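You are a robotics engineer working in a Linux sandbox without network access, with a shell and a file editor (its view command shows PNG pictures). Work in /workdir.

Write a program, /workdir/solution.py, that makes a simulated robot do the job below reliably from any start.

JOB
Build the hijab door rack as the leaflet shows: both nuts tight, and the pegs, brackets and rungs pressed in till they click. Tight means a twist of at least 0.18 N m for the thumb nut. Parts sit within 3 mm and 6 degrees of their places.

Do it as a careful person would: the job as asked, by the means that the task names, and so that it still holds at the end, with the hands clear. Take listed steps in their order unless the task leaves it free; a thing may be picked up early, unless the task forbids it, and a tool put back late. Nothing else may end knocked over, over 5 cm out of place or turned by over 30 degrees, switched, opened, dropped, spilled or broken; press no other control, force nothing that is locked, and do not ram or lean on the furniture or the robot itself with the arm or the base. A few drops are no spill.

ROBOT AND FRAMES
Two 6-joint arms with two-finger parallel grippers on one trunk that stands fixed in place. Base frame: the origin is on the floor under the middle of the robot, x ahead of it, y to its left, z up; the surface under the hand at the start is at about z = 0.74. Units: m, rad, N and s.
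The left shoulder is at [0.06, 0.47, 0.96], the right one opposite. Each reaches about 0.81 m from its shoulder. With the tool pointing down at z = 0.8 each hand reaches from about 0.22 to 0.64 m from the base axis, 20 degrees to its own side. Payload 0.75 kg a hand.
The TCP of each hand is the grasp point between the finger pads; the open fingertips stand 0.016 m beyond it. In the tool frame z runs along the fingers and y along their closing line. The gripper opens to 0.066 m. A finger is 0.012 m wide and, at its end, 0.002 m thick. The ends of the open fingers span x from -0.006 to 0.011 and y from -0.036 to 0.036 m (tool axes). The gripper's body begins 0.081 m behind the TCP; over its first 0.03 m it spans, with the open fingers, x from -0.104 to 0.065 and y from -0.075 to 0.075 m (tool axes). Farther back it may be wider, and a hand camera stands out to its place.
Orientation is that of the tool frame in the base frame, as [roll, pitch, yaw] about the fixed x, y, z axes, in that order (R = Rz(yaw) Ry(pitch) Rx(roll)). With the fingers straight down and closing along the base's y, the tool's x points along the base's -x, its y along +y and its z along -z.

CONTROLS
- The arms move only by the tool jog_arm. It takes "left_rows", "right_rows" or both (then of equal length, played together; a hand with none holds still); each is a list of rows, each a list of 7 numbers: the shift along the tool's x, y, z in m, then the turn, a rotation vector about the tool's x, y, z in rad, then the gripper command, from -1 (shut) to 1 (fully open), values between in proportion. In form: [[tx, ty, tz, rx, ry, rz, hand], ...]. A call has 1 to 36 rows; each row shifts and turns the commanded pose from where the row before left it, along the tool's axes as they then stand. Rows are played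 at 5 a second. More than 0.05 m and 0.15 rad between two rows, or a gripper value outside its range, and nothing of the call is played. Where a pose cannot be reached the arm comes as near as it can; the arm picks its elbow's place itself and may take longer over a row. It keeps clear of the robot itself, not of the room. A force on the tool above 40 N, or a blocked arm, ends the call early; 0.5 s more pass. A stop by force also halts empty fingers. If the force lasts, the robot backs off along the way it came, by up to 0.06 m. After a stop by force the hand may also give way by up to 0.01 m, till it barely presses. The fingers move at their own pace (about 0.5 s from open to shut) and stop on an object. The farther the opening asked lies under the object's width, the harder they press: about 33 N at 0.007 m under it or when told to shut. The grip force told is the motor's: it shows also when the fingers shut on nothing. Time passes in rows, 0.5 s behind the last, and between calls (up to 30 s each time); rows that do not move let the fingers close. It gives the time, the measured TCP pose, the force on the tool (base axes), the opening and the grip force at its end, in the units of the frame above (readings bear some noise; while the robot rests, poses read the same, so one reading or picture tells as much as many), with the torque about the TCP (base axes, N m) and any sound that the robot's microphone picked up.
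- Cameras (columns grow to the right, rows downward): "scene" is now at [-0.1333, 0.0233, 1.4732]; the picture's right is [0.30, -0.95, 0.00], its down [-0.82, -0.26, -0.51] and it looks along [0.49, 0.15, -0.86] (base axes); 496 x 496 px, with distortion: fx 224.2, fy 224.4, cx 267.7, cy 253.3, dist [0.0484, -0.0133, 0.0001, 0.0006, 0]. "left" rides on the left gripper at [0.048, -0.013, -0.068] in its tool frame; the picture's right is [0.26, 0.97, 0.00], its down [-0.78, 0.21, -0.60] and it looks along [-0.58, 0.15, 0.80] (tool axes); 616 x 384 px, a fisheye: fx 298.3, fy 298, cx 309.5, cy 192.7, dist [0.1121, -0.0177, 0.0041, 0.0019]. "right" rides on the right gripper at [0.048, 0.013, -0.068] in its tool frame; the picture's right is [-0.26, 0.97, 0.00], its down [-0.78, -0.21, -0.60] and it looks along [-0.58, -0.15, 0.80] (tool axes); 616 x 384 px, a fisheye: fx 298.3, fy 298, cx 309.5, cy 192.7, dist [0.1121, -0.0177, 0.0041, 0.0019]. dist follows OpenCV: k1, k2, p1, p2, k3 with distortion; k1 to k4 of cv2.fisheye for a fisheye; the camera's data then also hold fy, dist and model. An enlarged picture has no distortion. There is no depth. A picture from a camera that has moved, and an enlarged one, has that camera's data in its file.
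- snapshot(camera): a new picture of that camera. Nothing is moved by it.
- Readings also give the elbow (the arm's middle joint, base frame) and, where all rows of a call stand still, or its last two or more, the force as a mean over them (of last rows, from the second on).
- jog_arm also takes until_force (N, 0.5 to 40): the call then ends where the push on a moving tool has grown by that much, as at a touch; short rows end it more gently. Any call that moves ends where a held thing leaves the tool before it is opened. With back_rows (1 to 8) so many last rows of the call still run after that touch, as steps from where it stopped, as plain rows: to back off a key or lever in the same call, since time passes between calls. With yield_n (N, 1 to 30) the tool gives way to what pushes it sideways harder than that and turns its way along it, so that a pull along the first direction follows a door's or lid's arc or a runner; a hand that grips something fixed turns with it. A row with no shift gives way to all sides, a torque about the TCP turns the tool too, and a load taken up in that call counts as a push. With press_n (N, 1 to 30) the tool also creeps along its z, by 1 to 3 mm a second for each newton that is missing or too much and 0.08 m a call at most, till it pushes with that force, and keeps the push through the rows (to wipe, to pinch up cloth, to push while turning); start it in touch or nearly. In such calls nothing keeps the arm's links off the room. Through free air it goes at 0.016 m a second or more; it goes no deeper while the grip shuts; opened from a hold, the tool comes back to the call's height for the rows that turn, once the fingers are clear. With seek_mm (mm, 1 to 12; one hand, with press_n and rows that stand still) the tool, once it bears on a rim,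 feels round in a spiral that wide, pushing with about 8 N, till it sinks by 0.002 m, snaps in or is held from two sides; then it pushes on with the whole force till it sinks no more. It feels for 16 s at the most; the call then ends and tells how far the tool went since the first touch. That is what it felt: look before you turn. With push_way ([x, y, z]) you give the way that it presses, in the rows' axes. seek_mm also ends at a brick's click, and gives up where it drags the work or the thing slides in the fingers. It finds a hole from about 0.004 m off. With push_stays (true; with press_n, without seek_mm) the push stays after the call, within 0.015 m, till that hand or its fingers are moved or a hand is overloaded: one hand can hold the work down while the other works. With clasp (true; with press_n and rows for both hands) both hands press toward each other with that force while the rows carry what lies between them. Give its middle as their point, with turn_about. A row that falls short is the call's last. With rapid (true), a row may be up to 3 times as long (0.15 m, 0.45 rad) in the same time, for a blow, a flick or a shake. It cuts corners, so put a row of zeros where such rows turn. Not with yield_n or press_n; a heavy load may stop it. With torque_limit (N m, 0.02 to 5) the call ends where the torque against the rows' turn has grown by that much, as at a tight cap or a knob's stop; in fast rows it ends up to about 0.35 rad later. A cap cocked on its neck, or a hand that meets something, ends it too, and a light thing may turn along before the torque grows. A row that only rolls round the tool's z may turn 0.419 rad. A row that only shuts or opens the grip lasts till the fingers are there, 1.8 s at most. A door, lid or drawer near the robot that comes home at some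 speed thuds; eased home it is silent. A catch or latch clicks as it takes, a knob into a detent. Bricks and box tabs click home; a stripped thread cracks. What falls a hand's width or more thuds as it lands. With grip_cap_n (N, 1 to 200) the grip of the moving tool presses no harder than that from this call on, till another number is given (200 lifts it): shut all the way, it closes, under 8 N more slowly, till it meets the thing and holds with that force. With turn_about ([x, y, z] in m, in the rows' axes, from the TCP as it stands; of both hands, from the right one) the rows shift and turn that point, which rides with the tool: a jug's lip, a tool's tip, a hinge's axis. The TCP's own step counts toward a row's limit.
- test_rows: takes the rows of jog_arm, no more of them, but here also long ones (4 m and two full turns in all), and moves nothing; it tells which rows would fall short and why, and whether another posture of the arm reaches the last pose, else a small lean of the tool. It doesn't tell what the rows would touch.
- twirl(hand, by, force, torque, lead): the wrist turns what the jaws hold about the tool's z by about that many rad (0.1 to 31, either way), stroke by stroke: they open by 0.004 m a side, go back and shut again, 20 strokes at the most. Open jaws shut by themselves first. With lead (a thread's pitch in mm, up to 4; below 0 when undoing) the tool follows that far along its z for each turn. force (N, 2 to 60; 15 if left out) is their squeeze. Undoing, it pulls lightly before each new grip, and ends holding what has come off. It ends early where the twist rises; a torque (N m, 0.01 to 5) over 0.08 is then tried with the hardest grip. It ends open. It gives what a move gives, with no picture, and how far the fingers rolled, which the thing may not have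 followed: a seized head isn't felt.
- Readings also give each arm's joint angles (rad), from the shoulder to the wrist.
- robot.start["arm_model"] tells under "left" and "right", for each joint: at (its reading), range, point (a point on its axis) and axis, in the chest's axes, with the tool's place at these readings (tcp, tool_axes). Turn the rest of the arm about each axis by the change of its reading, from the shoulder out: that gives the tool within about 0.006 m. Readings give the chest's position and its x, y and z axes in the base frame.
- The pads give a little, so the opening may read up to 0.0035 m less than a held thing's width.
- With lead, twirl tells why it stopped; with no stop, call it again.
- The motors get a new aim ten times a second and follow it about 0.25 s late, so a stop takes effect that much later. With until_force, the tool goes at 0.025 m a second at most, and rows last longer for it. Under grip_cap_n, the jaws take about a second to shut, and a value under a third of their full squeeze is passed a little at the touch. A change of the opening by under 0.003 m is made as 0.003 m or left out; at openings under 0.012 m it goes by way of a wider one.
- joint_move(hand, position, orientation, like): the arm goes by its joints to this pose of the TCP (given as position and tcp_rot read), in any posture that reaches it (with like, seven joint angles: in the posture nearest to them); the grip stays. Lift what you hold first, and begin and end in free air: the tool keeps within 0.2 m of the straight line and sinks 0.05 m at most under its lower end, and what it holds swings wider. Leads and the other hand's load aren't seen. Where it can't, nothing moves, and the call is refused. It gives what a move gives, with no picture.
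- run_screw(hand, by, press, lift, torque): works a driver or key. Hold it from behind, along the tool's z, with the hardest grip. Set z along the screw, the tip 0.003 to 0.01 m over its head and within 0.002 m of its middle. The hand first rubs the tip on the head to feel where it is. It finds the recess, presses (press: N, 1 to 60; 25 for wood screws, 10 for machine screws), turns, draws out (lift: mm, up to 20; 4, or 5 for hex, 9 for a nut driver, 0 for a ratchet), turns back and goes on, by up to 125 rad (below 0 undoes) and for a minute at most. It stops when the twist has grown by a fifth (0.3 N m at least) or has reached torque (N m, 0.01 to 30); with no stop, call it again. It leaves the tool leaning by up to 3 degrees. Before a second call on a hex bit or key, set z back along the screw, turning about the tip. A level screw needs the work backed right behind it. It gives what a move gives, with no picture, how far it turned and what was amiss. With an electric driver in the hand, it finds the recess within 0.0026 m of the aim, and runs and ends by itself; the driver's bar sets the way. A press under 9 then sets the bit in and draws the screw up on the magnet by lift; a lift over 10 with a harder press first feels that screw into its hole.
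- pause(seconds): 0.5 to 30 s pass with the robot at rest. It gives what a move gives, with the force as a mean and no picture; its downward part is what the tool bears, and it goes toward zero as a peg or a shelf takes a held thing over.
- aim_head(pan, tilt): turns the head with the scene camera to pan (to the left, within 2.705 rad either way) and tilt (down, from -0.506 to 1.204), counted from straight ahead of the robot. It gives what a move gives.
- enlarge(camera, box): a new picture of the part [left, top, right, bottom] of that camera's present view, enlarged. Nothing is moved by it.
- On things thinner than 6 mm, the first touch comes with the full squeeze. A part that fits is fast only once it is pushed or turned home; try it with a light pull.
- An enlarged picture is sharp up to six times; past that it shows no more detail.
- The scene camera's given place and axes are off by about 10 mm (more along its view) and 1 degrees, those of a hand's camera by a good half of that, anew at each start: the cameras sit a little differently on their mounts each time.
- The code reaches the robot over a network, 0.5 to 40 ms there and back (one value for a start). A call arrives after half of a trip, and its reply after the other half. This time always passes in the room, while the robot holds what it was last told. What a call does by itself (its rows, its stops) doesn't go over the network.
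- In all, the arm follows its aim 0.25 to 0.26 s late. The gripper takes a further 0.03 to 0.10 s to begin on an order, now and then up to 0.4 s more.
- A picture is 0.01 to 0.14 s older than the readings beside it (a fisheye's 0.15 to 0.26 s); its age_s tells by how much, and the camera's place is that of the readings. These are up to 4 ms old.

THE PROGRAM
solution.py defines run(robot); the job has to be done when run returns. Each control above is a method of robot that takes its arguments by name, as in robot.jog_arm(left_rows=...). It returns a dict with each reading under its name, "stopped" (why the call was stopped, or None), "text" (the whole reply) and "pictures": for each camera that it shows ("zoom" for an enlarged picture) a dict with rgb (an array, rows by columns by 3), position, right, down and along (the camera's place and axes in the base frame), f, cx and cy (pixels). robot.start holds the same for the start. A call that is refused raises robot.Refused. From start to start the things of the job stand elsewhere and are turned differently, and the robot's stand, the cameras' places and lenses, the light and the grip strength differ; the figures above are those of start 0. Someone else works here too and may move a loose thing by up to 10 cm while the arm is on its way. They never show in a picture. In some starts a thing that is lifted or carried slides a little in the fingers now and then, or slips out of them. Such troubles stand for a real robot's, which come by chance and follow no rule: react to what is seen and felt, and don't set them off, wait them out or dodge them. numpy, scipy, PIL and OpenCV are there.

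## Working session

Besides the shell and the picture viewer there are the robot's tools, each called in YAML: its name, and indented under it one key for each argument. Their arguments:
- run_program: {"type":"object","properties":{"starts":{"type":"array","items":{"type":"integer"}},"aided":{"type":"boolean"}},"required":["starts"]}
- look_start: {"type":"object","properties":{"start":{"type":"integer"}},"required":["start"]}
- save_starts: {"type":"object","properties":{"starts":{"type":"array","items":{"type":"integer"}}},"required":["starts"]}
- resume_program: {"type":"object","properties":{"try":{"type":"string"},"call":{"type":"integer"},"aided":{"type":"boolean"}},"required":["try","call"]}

Start 0 reads:
time_s: 0.0
left_position: [0.3414, 0.2864, 1.0765]
left_tcp_rot: [3.131, -0.018, 3.14]
left_contact_force: [0.0, 0.3, -0.5]
left_ft_torque: [-0.02, -0.03, 0.0]
left_finger_gap: 0.0661
left_grip_force: 0.1
left_joint angles: [0.578, -0.063, 0.0, 1.59, 0.0, 1.635, 0.574]
left_elbow: [0.0941, 0.448, 1.263]
right_position: [0.3488, -0.0473, 1.0315]
right_tcp_rot: [-3.121, -0.014, -3.134]
right_contact_force: [-0.2, 0.2, -0.8]
right_ft_torque: [0.08, 0.02, 0.01]
right_finger_gap: 0.0661
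right_grip_force: 0.0
right_joint angles: [0.972, 0.625, 0.0, 0.737, 0.0, 1.806, 0.963]
right_elbow: [0.1858, -0.2851, 1.169]
chest position: [-0.0, -0.0001, 0.9598]
chest axes: [[1.0, 0.0, 0.0], [0.0, 1.0, 0.0], [0.0, 0.0, 1.0]]
head pan, tilt: [0.305, 1.037]
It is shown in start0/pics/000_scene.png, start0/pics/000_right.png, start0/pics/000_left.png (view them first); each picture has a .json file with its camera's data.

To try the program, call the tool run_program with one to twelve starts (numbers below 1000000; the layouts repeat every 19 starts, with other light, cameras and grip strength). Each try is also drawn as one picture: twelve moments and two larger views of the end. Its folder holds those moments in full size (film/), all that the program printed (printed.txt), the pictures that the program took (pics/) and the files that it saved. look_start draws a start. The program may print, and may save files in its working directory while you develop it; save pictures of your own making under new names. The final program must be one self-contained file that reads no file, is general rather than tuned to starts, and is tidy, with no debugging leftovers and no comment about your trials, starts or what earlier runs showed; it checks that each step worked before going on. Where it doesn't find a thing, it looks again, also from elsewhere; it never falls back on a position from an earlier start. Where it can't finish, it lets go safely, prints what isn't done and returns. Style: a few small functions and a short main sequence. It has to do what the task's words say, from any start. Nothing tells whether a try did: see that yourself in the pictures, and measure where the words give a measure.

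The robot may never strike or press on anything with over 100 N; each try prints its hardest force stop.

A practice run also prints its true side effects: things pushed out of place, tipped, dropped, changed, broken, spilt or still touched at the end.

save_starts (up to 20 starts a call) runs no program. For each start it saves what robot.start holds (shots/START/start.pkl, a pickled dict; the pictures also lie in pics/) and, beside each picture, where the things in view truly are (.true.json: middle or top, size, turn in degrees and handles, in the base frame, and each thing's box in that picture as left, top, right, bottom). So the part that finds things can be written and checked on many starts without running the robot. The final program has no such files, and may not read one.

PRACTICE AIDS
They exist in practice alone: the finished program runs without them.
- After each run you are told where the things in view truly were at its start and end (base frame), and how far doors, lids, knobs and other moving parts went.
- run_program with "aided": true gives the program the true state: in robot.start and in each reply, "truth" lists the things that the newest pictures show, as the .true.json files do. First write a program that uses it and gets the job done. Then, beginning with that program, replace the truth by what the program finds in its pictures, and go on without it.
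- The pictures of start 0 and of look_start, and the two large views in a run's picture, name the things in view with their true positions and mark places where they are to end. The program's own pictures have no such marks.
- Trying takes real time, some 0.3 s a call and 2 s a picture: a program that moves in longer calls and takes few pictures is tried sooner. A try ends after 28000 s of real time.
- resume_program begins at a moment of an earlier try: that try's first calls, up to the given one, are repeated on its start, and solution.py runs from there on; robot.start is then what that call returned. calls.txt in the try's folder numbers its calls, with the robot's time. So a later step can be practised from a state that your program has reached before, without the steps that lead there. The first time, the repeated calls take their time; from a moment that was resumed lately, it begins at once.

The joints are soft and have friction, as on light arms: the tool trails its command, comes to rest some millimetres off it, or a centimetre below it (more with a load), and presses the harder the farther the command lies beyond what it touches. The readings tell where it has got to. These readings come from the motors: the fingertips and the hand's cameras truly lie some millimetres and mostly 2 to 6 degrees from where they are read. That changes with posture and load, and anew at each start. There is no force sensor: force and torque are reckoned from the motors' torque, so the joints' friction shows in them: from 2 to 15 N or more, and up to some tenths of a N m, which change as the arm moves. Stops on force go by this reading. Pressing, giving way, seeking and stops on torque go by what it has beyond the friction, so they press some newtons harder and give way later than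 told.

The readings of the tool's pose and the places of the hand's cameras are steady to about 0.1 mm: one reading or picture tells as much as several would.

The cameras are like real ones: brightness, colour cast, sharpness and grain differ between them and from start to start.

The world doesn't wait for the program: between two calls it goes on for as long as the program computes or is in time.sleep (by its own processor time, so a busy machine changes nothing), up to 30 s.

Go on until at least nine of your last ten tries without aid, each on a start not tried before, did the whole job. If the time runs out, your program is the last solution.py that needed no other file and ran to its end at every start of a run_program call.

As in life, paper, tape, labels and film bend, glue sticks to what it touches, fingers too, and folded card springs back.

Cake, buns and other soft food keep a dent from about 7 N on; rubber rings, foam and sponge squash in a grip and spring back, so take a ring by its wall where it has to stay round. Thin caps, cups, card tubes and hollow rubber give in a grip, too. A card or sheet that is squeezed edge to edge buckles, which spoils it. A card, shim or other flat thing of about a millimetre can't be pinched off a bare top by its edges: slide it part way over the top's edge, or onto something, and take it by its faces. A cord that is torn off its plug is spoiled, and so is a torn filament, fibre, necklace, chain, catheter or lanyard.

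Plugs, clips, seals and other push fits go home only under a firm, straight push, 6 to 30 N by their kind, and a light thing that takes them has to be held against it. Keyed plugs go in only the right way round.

```bash
cd /workdir; ls -laR . | head -100; nproc; free -g; python3 -V; python3 -c "import cv2, numpy, scipy; print(cv2.__version__, numpy.__version__, scipy.__version__)"
```

```text
.:
total 16
drwxr-xr-x  4 agent agent 4096 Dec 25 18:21 .
drwxr-xr-x 22 root  root  4096 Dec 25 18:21 ..
drwxr-xr-x  2 agent agent 4096 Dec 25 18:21 pics
drwxr-xr-x  3 agent agent 4096 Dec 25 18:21 start0

./pics:
total 8
drwxr-xr-x 2 agent agent 4096 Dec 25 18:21 .
drwxr-xr-x 4 agent agent 4096 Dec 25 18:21 ..

./start0:
total 12
drwxr-xr-x 3 agent agent 4096 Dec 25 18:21 .
drwxr-xr-x 4 agent agent 4096 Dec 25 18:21 ..
drwxr-xr-x 2 agent agent 4096 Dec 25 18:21 pics

./start0/pics:
total 1012
drwxr-xr-x 2 agent agent   4096 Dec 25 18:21 .
drwxr-xr-x 3 agent agent   4096 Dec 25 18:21 ..
-rw-r--r-- 1 agent agent    269 Jan  1  1970 000_left.json
-rw-r--r-- 1 agent agent 323994 Jan  1  1970 000_left.png
-rw-r--r-- 1 agent agent    276 Jan  1  1970 000_right.json
-rw-r--r-- 1 agent agent 365684 Jan  1  1970 000_right.png
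-rw-r--r-- 1 agent agent    277 Jan  1  1970 000_scene.json
-rw-r--r-- 1 agent agent 318060 Jan  1  1970 000_scene.png
2
               total        used        free      shared  buff/cache   available
Mem:               3           0           3           0           0           3
Swap:              0           0           0
Python 3.13.15
4.12.0 2.3.5 1.16.1
```

View /workdir/start0/pics/000_scene.png

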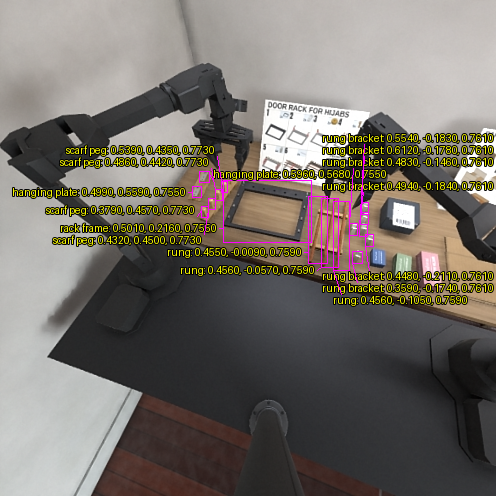

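View /workdir/start0/pics/000_right.png

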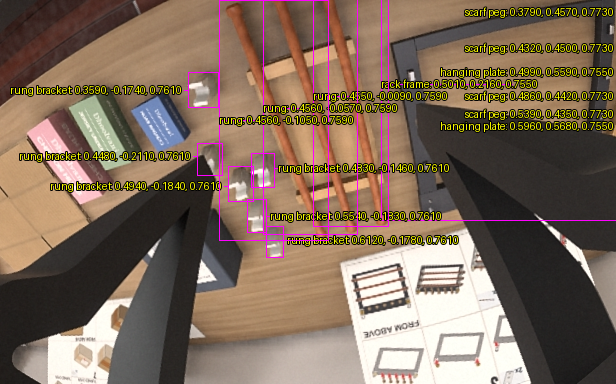

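View /workdir/start0/pics/000_left.png

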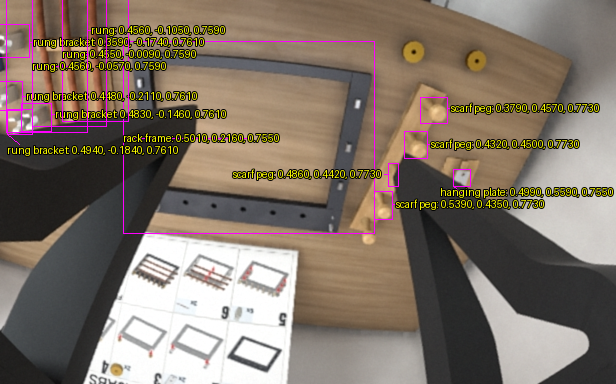

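save_starts:
  starts: [0,1,2,3,4,5,6,7,8,9,10,11,12,13,14,15,16,17,18]

```text
shots/0: start.pkl, pics/000_scene.true.json, pics/000_right.true.json, pics/000_left.true.json
shots/1: start.pkl, pics/000_scene.true.json, pics/000_right.true.json, pics/000_left.true.json
shots/2: start.pkl, pics/000_scene.true.json, pics/000_right.true.json, pics/000_left.true.json
shots/3: start.pkl, pics/000_scene.true.json, pics/000_right.true.json, pics/000_left.true.json
shots/4: start.pkl, pics/000_scene.true.json, pics/000_right.true.json, pics/000_left.true.json
shots/5: start.pkl, pics/000_scene.true.json, pics/000_right.true.json, pics/000_left.true.json
shots/6: start.pkl, pics/000_scene.true.json, pics/000_right.true.json, pics/000_left.true.json
shots/7: start.pkl, pics/000_scene.true.json, pics/000_right.true.json, pics/000_left.true.json
shots/8: start.pkl, pics/000_scene.true.json, pics/000_right.true.json, pics/000_left.true.json
shots/9: start.pkl, pics/000_scene.true.json, pics/000_right.true.json, pics/000_left.true.json
shots/10: start.pkl, pics/000_scene.true.json, pics/000_right.true.json, pics/000_left.true.json
shots/11: start.pkl, pics/000_scene.true.json, pics/000_right.true.json, pics/000_left.true.json
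shots/12: start.pkl, pics/000_scene.true.json, pics/000_right.true.json, pics/000_left.true.json
shots/13: start.pkl, pics/000_scene.true.json, pics/000_right.true.json, pics/000_left.true.json
shots/14: start.pkl, pics/000_scene.true.json, pics/000_right.true.json, pics/000_left.true.json
shots/15: start.pkl, pics/000_scene.true.json, pics/000_right.true.json, pics/000_left.true.json
shots/16: start.pkl, pics/000_scene.true.json, pics/000_right.true.json, pics/000_left.true.json
shots/17: start.pkl, pics/000_scene.true.json, pics/000_right.true.json, pics/000_left.true.json
shots/18: start.pkl, pics/000_scene.true.json, pics/000_right.true.json, pics/000_left.true.json
```

```bash
cd /workdir; cat start0/pics/*.json; ls -R shots | head -40
```

```text
{"position": [0.2945, 0.2729, 1.1444], "right": [-0.253, 0.9673, 0.016], "down": [0.7862, 0.1959, 0.5862], "along": [0.5639, 0.161, -0.81], "f": 298.3, "cx": 309.5, "cy": 192.7, "fy": 298.0, "dist": [0.1121, -0.0177, 0.0041, 0.0019], "model": "fisheye", "age_s": 0.177}{"position": [0.3024, -0.0334, 1.1008], "right": [0.2499, 0.968, -0.0221], "down": [0.7851, -0.1893, 0.5897], "along": [0.5667, -0.1647, -0.8073], "f": 298.3, "cx": 309.5, "cy": 192.7, "fy": 298.0, "dist": [0.1121, -0.0177, 0.0041, 0.0019], "model": "fisheye", "age_s": 0.235}{"position": [-0.1333, 0.0233, 1.4732], "right": [0.3004, -0.9538, 0.0], "down": [-0.8212, -0.2586, -0.5087], "along": [0.4852, 0.1528, -0.8609], "f": 224.2, "cx": 267.7, "cy": 253.3, "fy": 224.4, "dist": [0.0484, -0.0133, 0.0001, 0.0006, 0], "model": "radial", "age_s": 0.039}shots:
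0
1
10
11
12
13
14
15
16
17
18
2
3
4
5
6
7
8
9

shots/0:
pics
start.pkl

shots/0/pics:
000_left.json
000_left.png
000_left.true.json
000_right.json
000_right.png
000_right.true.json
000_scene.json
000_scene.png
000_scene.true.json

shots/1:
pics
start.pkl
```

```bash
cd /workdir; cat shots/0/pics/000_scene.true.json; echo; python3 -c "
import pickle
s=pickle.load(open('shots/0/start.pkl','rb'))
for k,v in s.items():
    if k=='pictures':
        for c,p in v.items(): print(c,{a:(b if a!='rgb' else b.shape) for a,b in p.items()})
    else: print(k,':',v)
"
```

```text
{"time_s": 0.0, "things": [{"name": "rack frame", "centre": [0.501, 0.216, 0.755], "size": [0.328, 0.27, 0.03], "yaw": -87.0, "tilt": 0, "foot_top_z": [0.74, 0.77], "box": [223, 180, 311, 242]}, {"name": "hanging plate", "centre": [0.499, 0.559, 0.755], "size": [0.024, 0.066, 0.004], "yaw": -85.0, "tilt": 0, "foot_top_z": [0.753, 0.757], "box": [192, 186, 201, 197]}, {"name": "hanging plate", "centre": [0.596, 0.568, 0.755], "size": [0.024, 0.066, 0.004], "yaw": -85.0, "tilt": 0, "foot_top_z": [0.753, 0.757], "box": [199, 171, 209, 182]}, {"name": "rung bracket", "centre": [0.448, -0.211, 0.761], "size": [0.016, 0.026, 0.042], "yaw": -89.0, "tilt": 0, "foot_top_z": [0.74, 0.782], "box": [365, 234, 373, 246]}, {"name": "rung bracket", "centre": [0.359, -0.174, 0.761], "size": [0.016, 0.026, 0.042], "yaw": -100.0, "tilt": 0, "foot_top_z": [0.74, 0.782], "box": [352, 251, 362, 263]}, {"name": "rung bracket", "centre": [0.494, -0.184, 0.761], "size": [0.016, 0.026, 0.042], "yaw": -83.0, "tilt": 0, "foot_top_z": [0.74, 0.782], "box": [359, 224, 367, 236]}, {"name": "rung bracket", "centre": [0.483, -0.146, 0.761], "size": [0.016, 0.026, 0.042], "yaw": -86.0, "tilt": 0, "foot_top_z": [0.74, 0.782], "box": [349,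 223, 357, 235]}, {"name": "rung bracket", "centre": [0.612, -0.178, 0.761], "size": [0.016, 0.026, 0.042], "yaw": -90.0, "tilt": 0, "foot_top_z": [0.74, 0.782], "box": [361, 202, 368, 214]}, {"name": "rung bracket", "centre": [0.554, -0.183, 0.761], "size": [0.016, 0.026, 0.042], "yaw": -98.0, "tilt": 0, "foot_top_z": [0.74, 0.782], "box": [360, 212, 368, 224]}, {"name": "rung", "centre": [0.455, -0.009, 0.759], "size": [0.344, 0.018, 0.018], "yaw": 1.0, "tilt": 0, "foot_top_z": [0.75, 0.768], "box": [308, 196, 327, 263]}, {"name": "rung", "centre": [0.456, -0.057, 0.759], "size": [0.344, 0.018, 0.018], "yaw": 1.0, "tilt": 0, "foot_top_z": [0.75, 0.768], "box": [321, 198, 338, 267]}, {"name": "rung", "centre": [0.456, -0.105, 0.759], "size": [0.344, 0.018, 0.018], "yaw": 1.0, "tilt": 0, "foot_top_z": [0.75, 0.768], "box": [333, 201, 349, 270]}, {"name": "scarf peg", "centre": [0.379, 0.457, 0.773], "size": [0.021, 0.021, 0.061], "yaw": 82.0, "tilt": 0, "foot_top_z": [0.743, 0.804], "box": [201, 206, 208, 217]}, {"name": "scarf peg", "centre": [0.432, 0.45, 0.773], "size": [0.021, 0.021, 0.061], "yaw": 82.0, "tilt": 0, "foot_top_z": [0.743, 0.804], "box": [208, 198, 215, 209]}, {"name": "scarf peg", "centre": [0.486, 0.442, 0.773], "size": [0.021, 0.021, 0.061], "yaw": 82.0, "tilt": 0, "foot_top_z": [0.743, 0.804], "box": [215, 189, 222, 200]}, {"name": "scarf peg", "centre": [0.539, 0.435, 0.773], "size": [0.021, 0.021, 0.061], "yaw": 82.0, "tilt": 0, "foot_top_z": [0.743, 0.804], "box": [221, 181, 227, 192]}]}
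stopped : None
text : time_s: 0.0
left_position: [0.3414, 0.2864, 1.0765]
left_tcp_rot: [3.131, -0.018, 3.14]
left_contact_force: [0.0, 0.3, -0.5]
left_ft_torque: [-0.02, -0.03, 0.0]
left_finger_gap: 0.0661
left_grip_force: 0.1
left_joint angles: [0.578, -0.063, 0.0, 1.59, 0.0, 1.635, 0.574]
left_elbow: [0.0941, 0.448, 1.263]
right_position: [0.3488, -0.0473, 1.0315]
right_tcp_rot: [-3.121, -0.014, -3.134]
right_contact_force: [-0.2, 0.2, -0.8]
right_ft_torque: [0.08, 0.02, 0.01]
right_finger_gap: 0.0661
right_grip_force: 0.0
right_joint angles: [0.972, 0.625, 0.0, 0.737, 0.0, 1.806, 0.963]
right_elbow: [0.1858, -0.2851, 1.169]
chest position: [-0.0, -0.0001, 0.9598]
chest axes: [[1.0, 0.0, 0.0], [0.0, 1.0, 0.0], [0.0, 0.0, 1.0]]
head pan, tilt: [0.305, 1.037]
time_s : 0.0
left_position : [0.3414, 0.2864, 1.0765]
left_tcp_rot : [3.131, -0.018, 3.14]
left_contact_force : [0.0, 0.3, -0.5]
left_ft_torque : [-0.02, -0.03, 0.0]
left_finger_gap : 0.0661
left_grip_force : 0.1
left_joint angles : [0.578, -0.063, 0.0, 1.59, 0.0, 1.635, 0.574]
left_elbow : [0.0941, 0.448, 1.263]
right_position : [0.3488, -0.0473, 1.0315]
right_tcp_rot : [-3.121, -0.014, -3.134]
right_contact_force : [-0.2, 0.2, -0.8]
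right_ft_torque : [0.08, 0.02, 0.01]
right_finger_gap : 0.0661
right_grip_force : 0.0
right_joint angles : [0.972, 0.625, 0.0, 0.737, 0.0, 1.806, 0.963]
right_elbow : [0.1858, -0.2851, 1.169]
chest position : [-0.0, -0.0001, 0.9598]
chest axes : [[1.0, 0.0, 0.0], [0.0, 1.0, 0.0], [0.0, 0.0, 1.0]]
head pan, tilt : [0.305, 1.037]
scene {'position': array([-0.1333,  0.0233,  1.4732]), 'right': array([ 0.3004, -0.9538,  0.    ]), 'down': array([-0.8212, -0.2586, -0.5087]), 'along': array([ 0.4852,  0.1528, -0.8609]), 'f': 224.2, 'cx': 267.7, 'cy': 253.3, 'fy': 224.4, 'dist': array([ 0.0484, -0.0133,  0.0001,  0.0006,  0.    ]), 'model': 'radial', 'age_s': 0.039, 'rgb': (496, 496, 3)}
right {'position': array([ 0.3024, -0.0334,  1.1008]), 'right': array([ 0.2499,  0.968 , -0.0221]), 'down': array([ 0.7851, -0.1893,  0.5897]), 'along': array([ 0.5667, -0.1647, -0.8073]), 'f': 298.3, 'cx': 309.5, 'cy': 192.7, 'fy': 298.0, 'dist': array([ 0.1121, -0.0177,  0.0041,  0.0019]), 'model': 'fisheye', 'age_s': 0.235, 'rgb': (384, 616, 3)}
left {'position': array([0.2945, 0.2729, 1.1444]), 'right': array([-0.253 ,  0.9673,  0.016 ]), 'down': array([0.7862, 0.1959, 0.5862]), 'along': array([ 0.5639,  0.161 , -0.81  ]), 'f': 298.3, 'cx': 309.5, 'cy': 192.7, 'fy': 298.0, 'dist': array([ 0.1121, -0.0177,  0.0041,  0.0019]), 'model': 'fisheye', 'age_s': 0.177, 'rgb': (384, 616, 3)}
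arm_model : {'left': {'at': [0.5777, -0.06318, 0.0, 1.59034, 0.00087, 1.63555, 0.57491], 'range': [[-3.05433, 3.05433], [-1.81514, 1.22173], [0.0, 0.0], [0.03491, 3.10669], [-3.05433, 3.05433], [-1.8326, 2.19911], [-3.05433, 3.05433]], 'point': [[0.06, 0.47, -0.048], [0.06, 0.47, 0.0], [0.06, 0.47, 0.0], [0.0939, 0.4479, 0.3032], [0.2613, 0.3388, 0.3119], [0.345, 0.2842, 0.3163], [0.3431, 0.2853, 0.2115]], 'axis': [[0.0, 0.0, -1.0], [0.5461, 0.8377, 0.0], [0.0, 0.0, 0.0], [0.5461, 0.8377, 0.0], [-0.8369, 0.5456, -0.0437], [0.5461, 0.8377, -0.0009], [0.0181, -0.0108, 0.9998]], 'slides': [False, False, False, False, False, False, False], 'tcp': [0.3415, 0.2864, 0.1166], 'tool_axes': [[-0.9998, 0.002, 0.0173], [0.0022, 0.9999, 0.0107], [-0.0173, 0.0108, -0.9998]]}, 'right': {'at': [0.97162, 0.62413, 0.0, 0.73618, 0.00052, 1.80711, 0.96377], 'range': [[-3.05433, 3.05433], [-1.81514, 1.22173], [0.0, 0.0], [0.03491, 3.10669], [-3.05433, 3.05433], [-1.8326, 2.19911], [-3.05433, 3.05433]], 'point': [[0.06, -0.47, -0.0481], [0.06, -0.47, 0.0], [0.06, -0.47, 0.0], [0.1861, -0.2853, 0.2087], [0.2964, -0.1238, 0.2505], [0.3516, -0.0431, 0.2714], [0.35, -0.0453, 0.1667]], 'axis': [[0.0, 0.0, 1.0], [-0.8258, 0.564, 0.0], [0.0, 0.0, 0.0], [-0.8258, 0.564, 0.0], [0.5515, 0.8075, 0.2091], [-0.8258, 0.5639, 0.0005], [-0.0149, -0.0209, -0.9997]], 'slides': [False, False, False, False, False, False, False], 'tcp': [0.3487, -0.0472, 0.0717], 'tool_axes': [[-0.9999, -0.0071, 0.0142], [-0.0073, 0.9998, -0.0208], [-0.0141, -0.0209, -0.9997]]}}
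```

look_start:
  start: 1

```text
time_s: 0.0
left_position: [0.3485, 0.3648, 1.026]
left_tcp_rot: [3.136, -0.019, -3.141]
left_contact_force: [0.4, -0.8, -0.5]
left_ft_torque: [0.01, -0.03, 0.03]
left_finger_gap: 0.066
left_grip_force: 0.0
left_joint angles: [0.349, -0.152, 0.0, 1.855, 0.002, 1.457, 0.349]
left_elbow: [0.073, 0.465, 1.2661]
right_position: [0.3508, -0.0052, 0.9695]
right_tcp_rot: [-3.121, -0.014, -3.134]
right_contact_force: [-0.5, 1.0, 0.8]
right_ft_torque: [-0.05, 0.01, 0.02]
right_finger_gap: 0.066
right_grip_force: 0.0
right_joint angles: [1.011, 0.798, 0.0, 0.634, 0.0, 1.737, 1.004]
right_elbow: [0.1959, -0.2532, 1.1271]
chest position: [0.0, 0.0001, 0.9599]
chest axes: [[1.0, 0.0, 0.0], [0.0, 1.0, 0.0], [0.0, 0.0, 1.0]]
head pan, tilt: [0.269, 0.84]
pictures: runs/002_start1/pics/000_scene.png, runs/002_start1/pics/000_right.png, runs/002_start1/pics/000_left.png
```

```bash
cd /workdir; cat > solution.py <<'EOF'
import numpy as np
from PIL import Image
def run(robot):
    s = robot.start
    r = robot.aim_head(pan=0.15, tilt=0.75)
    print(r['text'])
    print(r.keys())
    r = robot.snapshot(camera='scene')
    print(r['text'])
    for box in ([200,150,360,310],):
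        r = robot.enlarge(camera='scene', box=box)
        print(r['text'])
        print({k:v for k,v in r['pictures']['zoom'].items() if k!='rgb'}, r['pictures']['zoom']['rgb'].shape)
    print(r.get('truth'))
    print([x for x in dir(robot) if not x.startswith('_')])
EOF
python3 -c "
from PIL import Image
ims=[Image.open(f'shots/{i}/pics/000_scene.png').crop((100,60,496,330)) for i in range(19)]
W,H=ims[0].size
M=Image.new('RGB',(W*4,H*5))
for i,m in enumerate(ims): M.paste(m,((i%4)*W,(i//4)*H))
M.save('pics/all_scene.png')
"
```

```text
(no output)
```

View /workdir/pics/all_scene.png

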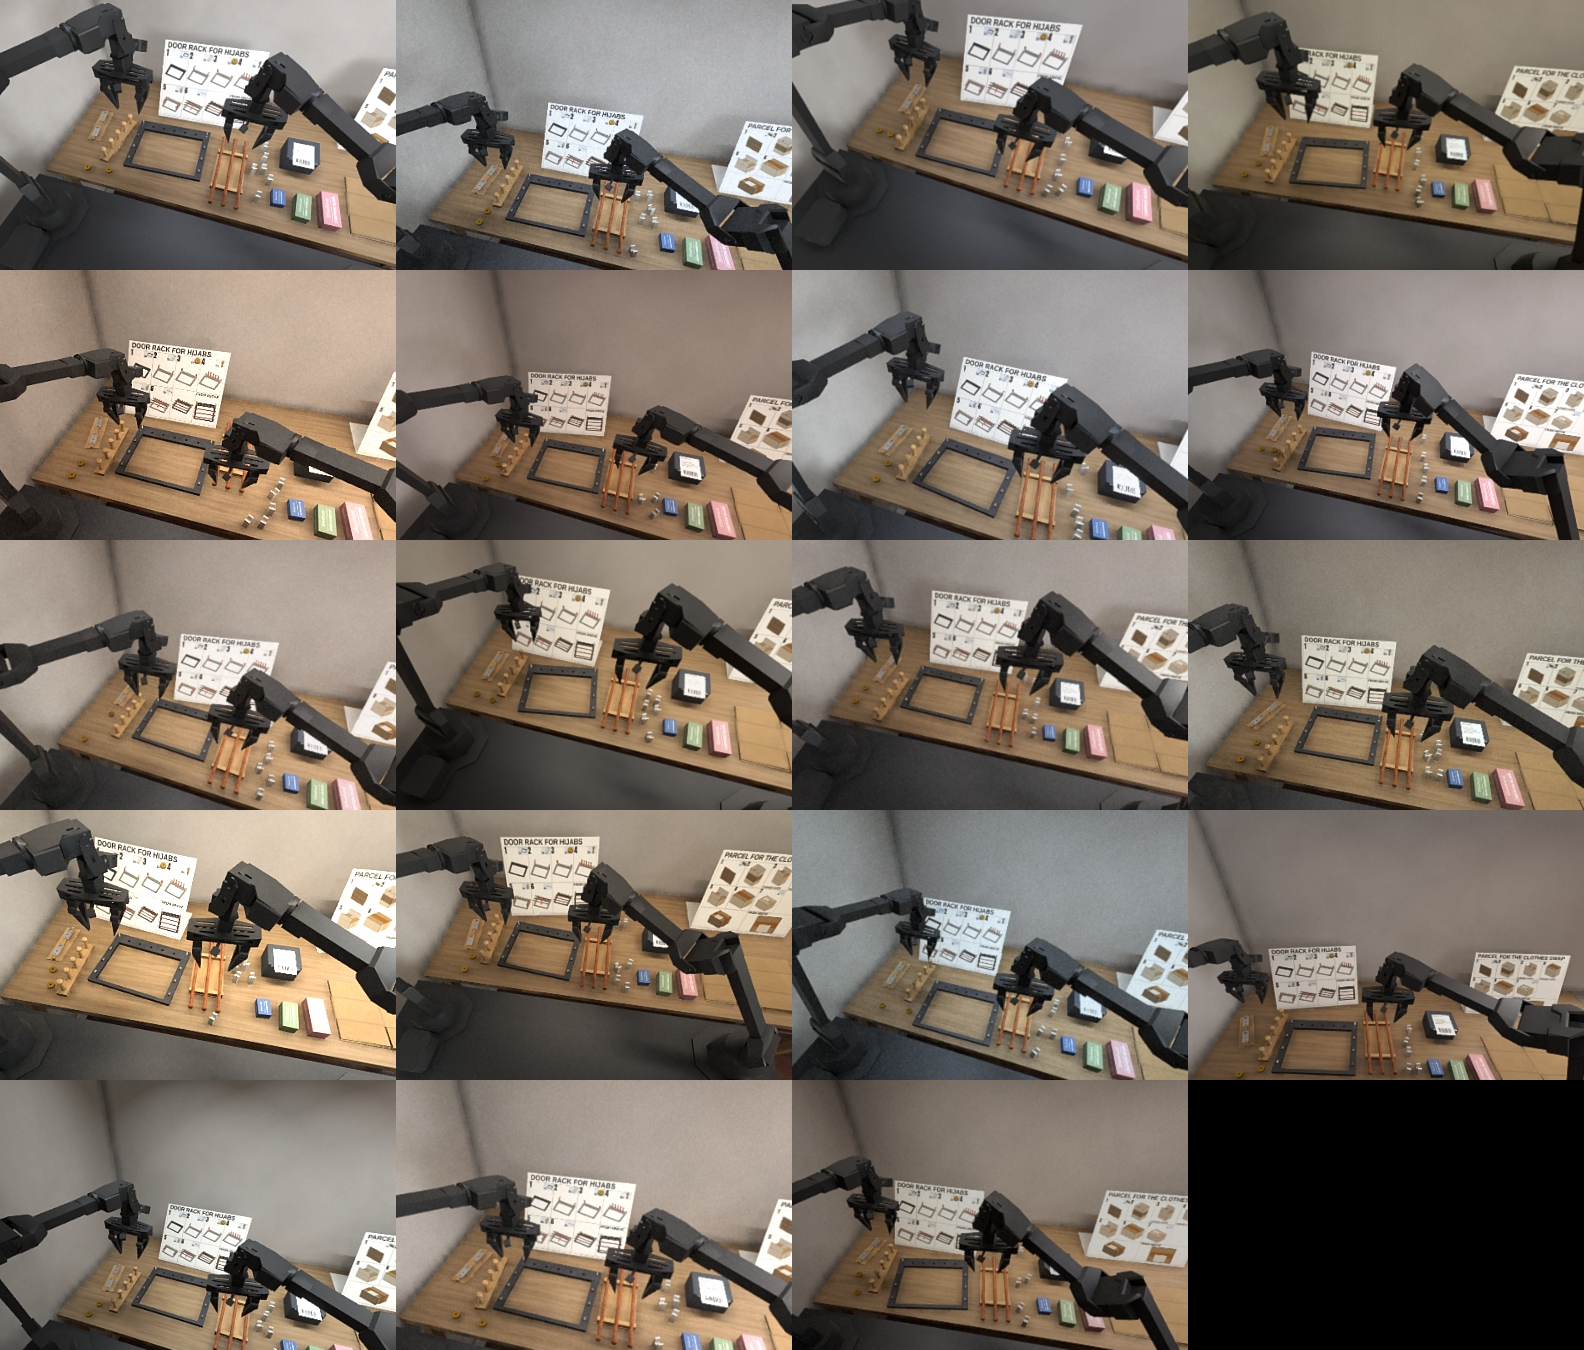

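run_program:
  starts: [0]
  aided: true

```text
start 0: the program ran to its end; ended at 1 s after 3 calls; force stops 0; side effects: none; picture: runs/003_start0/film.png
truly, at the start (base frame, m): rack frame middle [0.501, 0.216, 0.755], turned -87.0 degrees; hanging plate middle [0.499, 0.559, 0.755], turned -85.0 degrees; hanging plate middle [0.596, 0.568, 0.755], turned -85.0 degrees; rung bracket middle [0.448, -0.211, 0.761], turned -89.0 degrees; rung bracket middle [0.359, -0.174, 0.761], turned -100.0 degrees; rung bracket middle [0.494, -0.184, 0.761], turned -83.0 degrees; rung bracket middle [0.483, -0.146, 0.761], turned -86.0 degrees; rung bracket middle [0.612, -0.178, 0.761], turned -90.0 degrees; rung bracket middle [0.554, -0.183, 0.761], turned -98.0 degrees; rung middle [0.455, -0.009, 0.759], turned 1.0 degrees; rung middle [0.456, -0.057, 0.759], turned 1.0 degrees; rung middle [0.456, -0.105, 0.759], turned 1.0 degrees; scarf peg middle [0.379, 0.457, 0.773], turned 82.0 degrees; scarf peg middle [0.432, 0.45, 0.773], turned 82.0 degrees; scarf peg middle [0.486, 0.442, 0.773], turned 82.0 degrees; scarf peg middle [0.539, 0.435, 0.773], turned 82.0 degrees
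truly, at the end (base frame, m): rack frame middle [0.501, 0.216, 0.755], turned -87.0 degrees; hanging plate middle [0.499, 0.559, 0.755], turned -85.0 degrees; hanging plate middle [0.596, 0.568, 0.755], turned -85.0 degrees; rung bracket middle [0.448, -0.211, 0.761], turned -89.0 degrees; rung bracket middle [0.359, -0.174, 0.761], turned -100.0 degrees; rung bracket middle [0.494, -0.184, 0.761], turned -83.0 degrees; rung bracket middle [0.483, -0.146, 0.761], turned -86.0 degrees; rung bracket middle [0.612, -0.178, 0.761], turned -90.0 degrees; rung bracket middle [0.554, -0.183, 0.761], turned -98.0 degrees; rung middle [0.455, -0.009, 0.759], turned 1.0 degrees; rung middle [0.456, -0.057, 0.759], turned 1.0 degrees; rung middle [0.456, -0.105, 0.759], turned 1.0 degrees; scarf peg middle [0.379, 0.457, 0.773], turned 82.0 degrees; scarf peg middle [0.432, 0.45, 0.773], turned 82.0 degrees; scarf peg middle [0.486, 0.442, 0.773], turned 82.0 degrees; scarf peg middle [0.539, 0.435, 0.773], turned 82.0 degrees
984]), 'right': array([ 0.1513, -0.9885,  0.    ]), 'down': array([-0.6741, -0.1032, -0.7314]), 'along': array([ 0.723 ,  0.1107, -0.6819]), 'f': 699.7, 'cx': 210.3, 'cy': 319.3, 'age_s': 0.02} (496, 496, 3)
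[{'name': 'rack frame', 'centre': [0.501, 0.216, 0.755], 'size': [0.328, 0.27, 0.03], 'yaw': -87.0, 'tilt': 0, 'foot_top_z': [0.74, 0.77]}, {'name': 'hanging plate', 'centre': [0.499, 0.559, 0.755], 'size': [0.024, 0.066, 0.004], 'yaw': -85.0, 'tilt': 0, 'foot_top_z': [0.753, 0.757]}, {'name': 'hanging plate', 'centre': [0.596, 0.568, 0.755], 'size': [0.024, 0.066, 0.004], 'yaw': -85.0, 'tilt': 0, 'foot_top_z': [0.753, 0.757]}, {'name': 'rung bracket', 'centre': [0.448, -0.211, 0.761], 'size': [0.016, 0.026, 0.042], 'yaw': -89.0, 'tilt': 0, 'foot_top_z': [0.74, 0.782]}, {'name': 'rung bracket', 'centre': [0.359, -0.174, 0.761], 'size': [0.016, 0.026, 0.042], 'yaw': -100.0, 'tilt': 0, 'foot_top_z': [0.74, 0.782]}, {'name': 'rung bracket', 'centre': [0.494, -0.184, 0.761], 'size': [0.016, 0.026, 0.042], 'yaw': -83.0, 'tilt': 0, 'foot_top_z': [0.74, 0.782]}, {'name': 'rung bracket', 'centre': [0.483, -0.146, 0.761], 'size': [0.016, 0.026, 0.042], 'yaw': -86.0, 'tilt': 0, 'foot_top_z': [0.74, 0.782]}, {'name': 'rung bracket', 'centre': [0.612, -0.178, 0.761], 'size': [0.016, 0.026, 0.042], 'yaw': -90.0, 'tilt': 0, 'foot_top_z': [0.74, 0.782]}, {'name': 'rung bracket', 'centre': [0.554, -0.183, 0.761], 'size': [0.016, 0.026, 0.042], 'yaw': -98.0, 'tilt': 0, 'foot_top_z': [0.74, 0.782]}, {'name': 'rung', 'centre': [0.455, -0.009, 0.759], 'size': [0.344, 0.018, 0.018], 'yaw': 1.0, 'tilt': 0, 'foot_top_z': [0.75, 0.768]}, {'name': 'rung', 'centre': [0.456, -0.057, 0.759], 'size': [0.344, 0.018, 0.018], 'yaw': 1.0, 'tilt': 0, 'foot_top_z': [0.75, 0.768]}, {'name': 'rung', 'centre': [0.456, -0.105, 0.759], 'size': [0.344, 0.018, 0.018], 'yaw': 1.0, 'tilt': 0, 'foot_top_z': [0.75, 0.768]}, {'name': 'scarf peg', 'centre': [0.379, 0.457, 0.773], 'size': [0.021, 0.021, 0.061], 'yaw':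 82.0, 'tilt': 0, 'foot_top_z': [0.743, 0.804]}, {'name': 'scarf peg', 'centre': [0.432, 0.45, 0.773], 'size': [0.021, 0.021, 0.061], 'yaw': 82.0, 'tilt': 0, 'foot_top_z': [0.743, 0.804]}, {'name': 'scarf peg', 'centre': [0.486, 0.442, 0.773], 'size': [0.021, 0.021, 0.061], 'yaw': 82.0, 'tilt': 0, 'foot_top_z': [0.743, 0.804]}, {'name': 'scarf peg', 'centre': [0.539, 0.435, 0.773], 'size': [0.021, 0.021, 0.061], 'yaw': 82.0, 'tilt': 0, 'foot_top_z': [0.743, 0.804]}]
['Refused', 'start']
```

```bash
cd /workdir; ls -R runs/003_start0; cat runs/003_start0/printed.txt | cut -c1-600; cat runs/003_start0/calls.txt
```

```text
runs/003_start0:
calls.txt
film
film.png
pics
printed.txt
solution.py

runs/003_start0/film:
00_0s.png
01_0s.png
02_0s.png
03_1s.png
04_1s.png
05_1s.png
06_1s.png
07_1s.png
08_1s.png
09_1s.png
10_1s.png
11_1s.png

runs/003_start0/pics:
000_left.json
000_left.png
000_right.json
000_right.png
000_scene.json
000_scene.png
002_scene.json
002_scene.png
003_zoom.json
003_zoom.png
time_s: 1.2
left_position: [0.3411, 0.286, 1.0765]
left_tcp_rot: [3.133, -0.019, 3.14]
left_contact_force: [0.1, 0.0, 0.4]
left_ft_torque: [0.0, 0.0, -0.05]
left_finger_gap: 0.0661
left_grip_force: 0.1
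left_joint angles: [0.578, -0.063, 0.0, 1.59, 0.003, 1.635, 0.574]
left_elbow: [0.0941, 0.448, 1.263]
right_position: [0.3484, -0.0478, 1.0316]
right_tcp_rot: [-3.119, -0.016, -3.135]
right_contact_force: [-2.0, -3.3, -1.3]
right_ft_torque: [0.02, -0.05, 0.01]
right_finger_gap: 0.0661
right_grip_force: 0.1
right_joint angles: [0.972, 0.625, 0.0, 0.735, 0.002, 1.81, 0.963]
right_elbow: [0.1858, -0.2851, 1.169]
chest position: [-0.0, -0.0001, 0.9598]
chest axes: [[1.0, 0.0, 0.0], [0.0, 1.0, 0.0], [0.0, 0.0, 1.0]]
head pan, tilt: [0.152, 0.75]
dict_keys(['stopped', 'text', 'time_s', 'left_position', 'left_tcp_rot', 'left_contact_force', 'left_ft_torque', 'left_finger_gap', 'left_grip_force', 'left_joint angles', 'left_elbow', 'right_position', 'right_tcp_rot', 'right_contact_force', 'right_ft_torque', 'right_finger_gap', 'right_grip_force', 'right_joint angles', 'right_elbow', 'chest position', 'chest axes', 'head pan, tilt', 'truth', 'pictures'])
taken
3.12 times; it has an f, cx and cy of its own
{'position': array([-0.1109,  0.0148,  1.4984]), 'right': array([ 0.1513, -0.9885,  0.    ]), 'down': array([-0.6741, -0.1032, -0.7314]), 'along': array([ 0.723 ,  0.1107, -0.6819]), 'f': 699.7, 'cx': 210.3, 'cy': 319.3, 'age_s': 0.02} (496, 496, 3)
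[{'name': 'rack frame', 'centre': [0.501, 0.216, 0.755], 'size': [0.328, 0.27, 0.03], 'yaw': -87.0, 'tilt': 0, 'foot_top_z': [0.74, 0.77]}, {'name': 'hanging plate', 'centre': [0.499, 0.559, 0.755], 'size': [0.024, 0.066, 0.004], 'yaw': -85.0, 'tilt': 0, 'foot_top_z': [0.753, 0.757]}, {'name': 'hanging plate', 'centre': [0.596, 0.568, 0.755], 'size': [0.024, 0.066, 0.004], 'yaw': -85.0, 'tilt': 0, 'foot_top_z': [0.753, 0.757]}, {'name': 'rung bracket', 'centre': [0.448, -0.211, 0.761], 'size': [0.016, 0.026, 0.042], 'yaw': -89.0, 'tilt': 0, 'foot_top_z': [0.74, 0.782]}, {'name': 'rung bracket'
['Refused', 'start']
1 1.2 s aim_head
2 1.2 s snapshot
3 1.3 s enlarge
```

View /workdir/runs/003_start0/film.png

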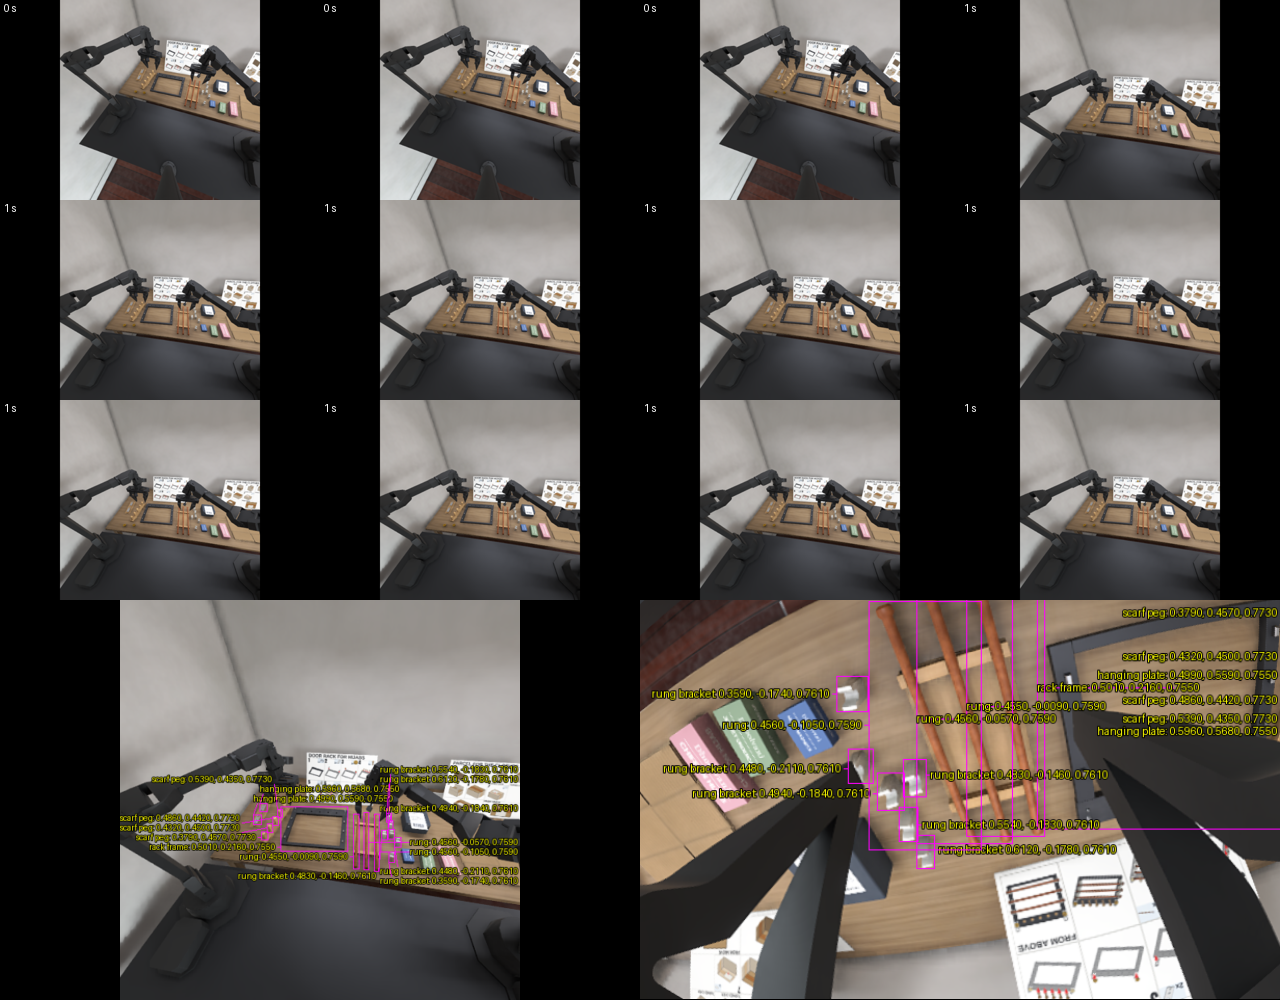

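```bash
cd /workdir; mkdir -p dev; cat > dev/base0.py <<'EOF'
import numpy as np, cv2
from scipy.spatial.transform import Rotation as Rot
from PIL import Image
def pose(r, h):
    return np.array(r[h+'_position']), Rot.from_euler('xyz', r[h+'_tcp_rot']).as_matrix()
def down(yaw=0., pitch=0.):
    return Rot.from_euler('z', yaw).as_matrix() @ Rot.from_euler('y', pitch).as_matrix() @ np.diag([-1.,1,-1])
def rows_to(p0,R0,p1,R1,g,step=0.04,ang=0.14):
    rv = Rot.from_matrix(R0.T@R1).as_rotvec()
    n = max(1,int(np.ceil(max(np.linalg.norm(p1-p0)/step, np.linalg.norm(rv)/ang))))
    rows=[]; R=R0
    for i in range(n):
        rows.append([*(R.T@(p1-p0)/n), *(rv/n), g]); R=R@Rot.from_rotvec(rv/n).as_matrix()
    return [[float(x) for x in r] for r in rows]
def proj(pic, P):
    d=np.array(P)-pic['position']; x,y,z=d@pic['right'],d@pic['down'],d@pic['along']
    if pic.get('model')=='fisheye':
        r=np.hypot(x,y); t=np.arctan2(r,z); k=pic['dist']; td=t*(1+k[0]*t**2+k[1]*t**4+k[2]*t**6+k[3]*t**8)
        return np.array([pic['cx']+pic['f']*td*x/r, pic['cy']+pic['fy']*td*y/r])
    x/=z;y/=z; s=1
    if 'dist' in pic:
        r2=x*x+y*y; s=1+pic['dist'][0]*r2+pic['dist'][1]*r2*r2
    return np.array([pic['cx']+pic['f']*x*s, pic['cy']+pic.get('fy',pic['f'])*y*s])
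EOF
cat dev/base0.py - > solution.py <<'EOF'
def run(robot):
    r = robot.start
    for h,p in (('left',[0.25,0.62,1.05]),('right',[0.3,-0.4,1.05])):
        r = robot.jog_arm(**{h+'_rows':rows_to(*pose(r,h),np.array(p),down(),1)})
        print(r['text']); print(list(r['pictures']))
    r = robot.aim_head(pan=0.2, tilt=0.75)
    r = robot.snapshot(camera='scene'); pic=r['pictures']['scene']
    for P,w in (([0.78,0.15,0.87],60),([0.78,0.24,0.9],41),([0.78,0.05,0.9],41),([0.5,0.216,0.75],50),([0.48,0.5,0.75],45),([0.48,-0.1,0.75],50)):
        u,v=proj(pic,P)
        r = robot.enlarge(camera='scene', box=[int(u-w),int(v-w),int(u+w),int(v+w)])
        print(r['text'])
EOF
```

```text
(no output)
```

run_program:
  starts: [0]

```text
start 0: the program ran to its end; ended at 6 s after 10 calls; force stops 0; side effects: none; picture: runs/004_start0/film.png
truly, at the start (base frame, m): rack frame middle [0.501, 0.216, 0.755], turned -87.0 degrees; hanging plate middle [0.499, 0.559, 0.755], turned -85.0 degrees; hanging plate middle [0.596, 0.568, 0.755], turned -85.0 degrees; rung bracket middle [0.448, -0.211, 0.761], turned -89.0 degrees; rung bracket middle [0.359, -0.174, 0.761], turned -100.0 degrees; rung bracket middle [0.494, -0.184, 0.761], turned -83.0 degrees; rung bracket middle [0.483, -0.146, 0.761], turned -86.0 degrees; rung bracket middle [0.612, -0.178, 0.761], turned -90.0 degrees; rung bracket middle [0.554, -0.183, 0.761], turned -98.0 degrees; rung middle [0.455, -0.009, 0.759], turned 1.0 degrees; rung middle [0.456, -0.057, 0.759], turned 1.0 degrees; rung middle [0.456, -0.105, 0.759], turned 1.0 degrees; scarf peg middle [0.379, 0.457, 0.773], turned 82.0 degrees; scarf peg middle [0.432, 0.45, 0.773], turned 82.0 degrees; scarf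 peg middle [0.486, 0.442, 0.773], turned 82.0 degrees; scarf peg middle [0.539, 0.435, 0.773], turned 82.0 degrees
truly, at the end (base frame, m): rack frame middle [0.501, 0.216, 0.755], turned -87.0 degrees; hanging plate middle [0.499, 0.559, 0.755], turned -85.0 degrees; hanging plate middle [0.596, 0.568, 0.755], turned -85.0 degrees; rung bracket middle [0.448, -0.211, 0.761], turned -89.0 degrees; rung bracket middle [0.359, -0.174, 0.761], turned -100.0 degrees; rung bracket middle [0.494, -0.184, 0.761], turned -83.0 degrees; rung bracket middle [0.483, -0.146, 0.761], turned -86.0 degrees; rung bracket middle [0.612, -0.178, 0.761], turned -90.0 degrees; rung bracket middle [0.554, -0.183, 0.761], turned -98.0 degrees; rung middle [0.455, -0.009, 0.759], turned 1.0 degrees; rung middle [0.456, -0.057, 0.759], turned 1.0 degrees; rung middle [0.456, -0.105, 0.759], turned 1.0 degrees; scarf peg middle [0.379, 0.457, 0.773], turned 82.0 degrees; scarf peg middle [0.432, 0.45, 0.773], turned 82.0 degrees; scarf peg middle [0.486, 0.442, 0.773], turned 82.0 degrees; scarf peg middle [0.539, 0.435, 0.773], turned 82.0 degrees
time_s: 2.4
left_position: [0.2473, 0.6181, 1.0452]
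left_tcp_rot: [-3.119, -0.007, -3.134]
left_contact_force: [-3.1, -1.3, -3.4]
left_ft_torque: [-0.03, 0.06, 0.06]
left_finger_gap: 0.0661
left_grip_force: 0.2
left_joint angles: [-0.681, -0.382, 0.0, 2.005, 0.014, 1.539, -0.675]
left_elbow: [0.016, 0.4339, 1.261]
right_position: [0.3483, -0.0477, 1.0316]
right_tcp_rot: [-3.119, -0.018, -3.134]
right_contact_force: [-1.1, -2.7, -1.9]
right_ft_torque: [0.03, -0.05, -0.02]
right_finger_gap: 0.0661
right_grip_force: 0.0
right_joint angles: [0.972, 0.625, 0.0, 0.735, 0.002, 1.812, 0.963]
right_elbow: [0.1858, -0.2851, 1.169]
left joints allow a turn about the tool's z of: [2.269, -3.665]
chest position: [-0.0, -0.0001, 0.9598]
chest axes: [[1.0, 0.0, 0.0], [0.0, 1.0, 0.0], [0.0, 0.0, 1.0]]
head pan, tilt: [0.305, 1.037]
[]
time_s: 4.7
left_position: [0.248, 0.6183, 1.0454]
left_tcp_rot: [-3.117, -0.004, -3.136]
left_contact_force: [-2.1, -1.6, -1.9]
left_ft_torque: [-0.04, 0.06, 0.04]
left_finger_gap: 0.0661
left_grip_force: 0.1
left_joint angles: [-0.681, -0.38, 0.0, 2.004, 0.016, 1.538, -0.677]
left_elbow: [0.016, 0.435, 1.2612]
right_position: [0.3013, -0.3966, 1.0465]
right_tcp_rot: [3.126, 0.004, 3.138]
right_contact_force: [3.0, 1.4, 3.0]
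right_ft_torque: [0.04, -0.09, -0.06]
right_finger_gap: 0.0661
right_grip_force: 0.1
right_joint angles: [0.283, -0.356, 0.0, 1.981, 0.016, 1.511, 0.286]
right_elbow: [0.0131, -0.4839, 1.262]
right joints allow a turn about the tool's z of: [2.793, -3.316]
chest position: [-0.0, -0.0001, 0.9598]
chest axes: [[1.0, 0.0, 0.0], [0.0, 1.0, 0.0], [0.0, 0.0, 1.0]]
head pan, tilt: [0.305, 1.037]
[]
4.15 times; it has an f, cx and cy of its own
6.06 times; it has an f, cx and cy of its own
6.08 times; it has an f, cx and cy of its own
4.98 times; it has an f, cx and cy of its own
5.54 times; it has an f, cx and cy of its own
5.00 times; it has an f, cx and cy of its own
```

```bash
cd /workdir; ls runs/004_start0/pics; cat > dev/mont.py <<'EOF'
import sys
from PIL import Image, ImageDraw
def mont(files,out,cols=3,scale=1.0):
    ims=[Image.open(f).convert('RGB') for f in files]
    ims=[m.resize((int(m.width*scale),int(m.height*scale)),Image.LANCZOS) for m in ims]
    W=max(m.width for m in ims);H=max(m.height for m in ims)
    rows=(len(ims)+cols-1)//cols
    M=Image.new('RGB',(W*min(cols,len(ims)),H*rows))
    for i,m in enumerate(ims):
        ImageDraw.Draw(m).text((3,3),files[i].split('/')[-1],fill=(255,255,0))
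        M.paste(m,((i%cols)*W,(i//cols)*H))
    M.save(out)
if __name__=='__main__':
    mont(sys.argv[4:],sys.argv[1],int(sys.argv[2]),float(sys.argv[3]))
EOF
python3 dev/mont.py pics/m.png 2 1.6 runs/004_start0/pics/00[67]_zoom.png; python3 dev/mont.py pics/m2.png 2 1.5 runs/004_start0/pics/0{05,08,09,10}_zoom.png
```

```text
000_left.json
000_left.png
000_right.json
000_right.png
000_scene.json
000_scene.png
005_scene.json
005_scene.png
006_zoom.json
006_zoom.png
007_zoom.json
007_zoom.png
008_zoom.json
008_zoom.png
009_zoom.json
009_zoom.png
010_zoom.json
010_zoom.png
011_zoom.json
011_zoom.pngTraceback (most recent call last):
  File "/workdir/dev/mont.py", line 14, in <module>
    mont(sys.argv[4:],sys.argv[1],int(sys.argv[2]),float(sys.argv[3]))
    ~~~~^^^^^^^^^^^^^^^^^^^^^^^^^^^^^^^^^^^^^^^^^^^^^^^^^^^^^^^^^^^^^^
  File "/workdir/dev/mont.py", line 4, in mont
    ims=[Image.open(f).convert('RGB') for f in files]
         ~~~~~~~~~~^^^
    fp = builtins.open(filename, "rb")
FileNotFoundError: [Errno 2] No such file or directory: 'runs/004_start0/pics/005_zoom.png'
```

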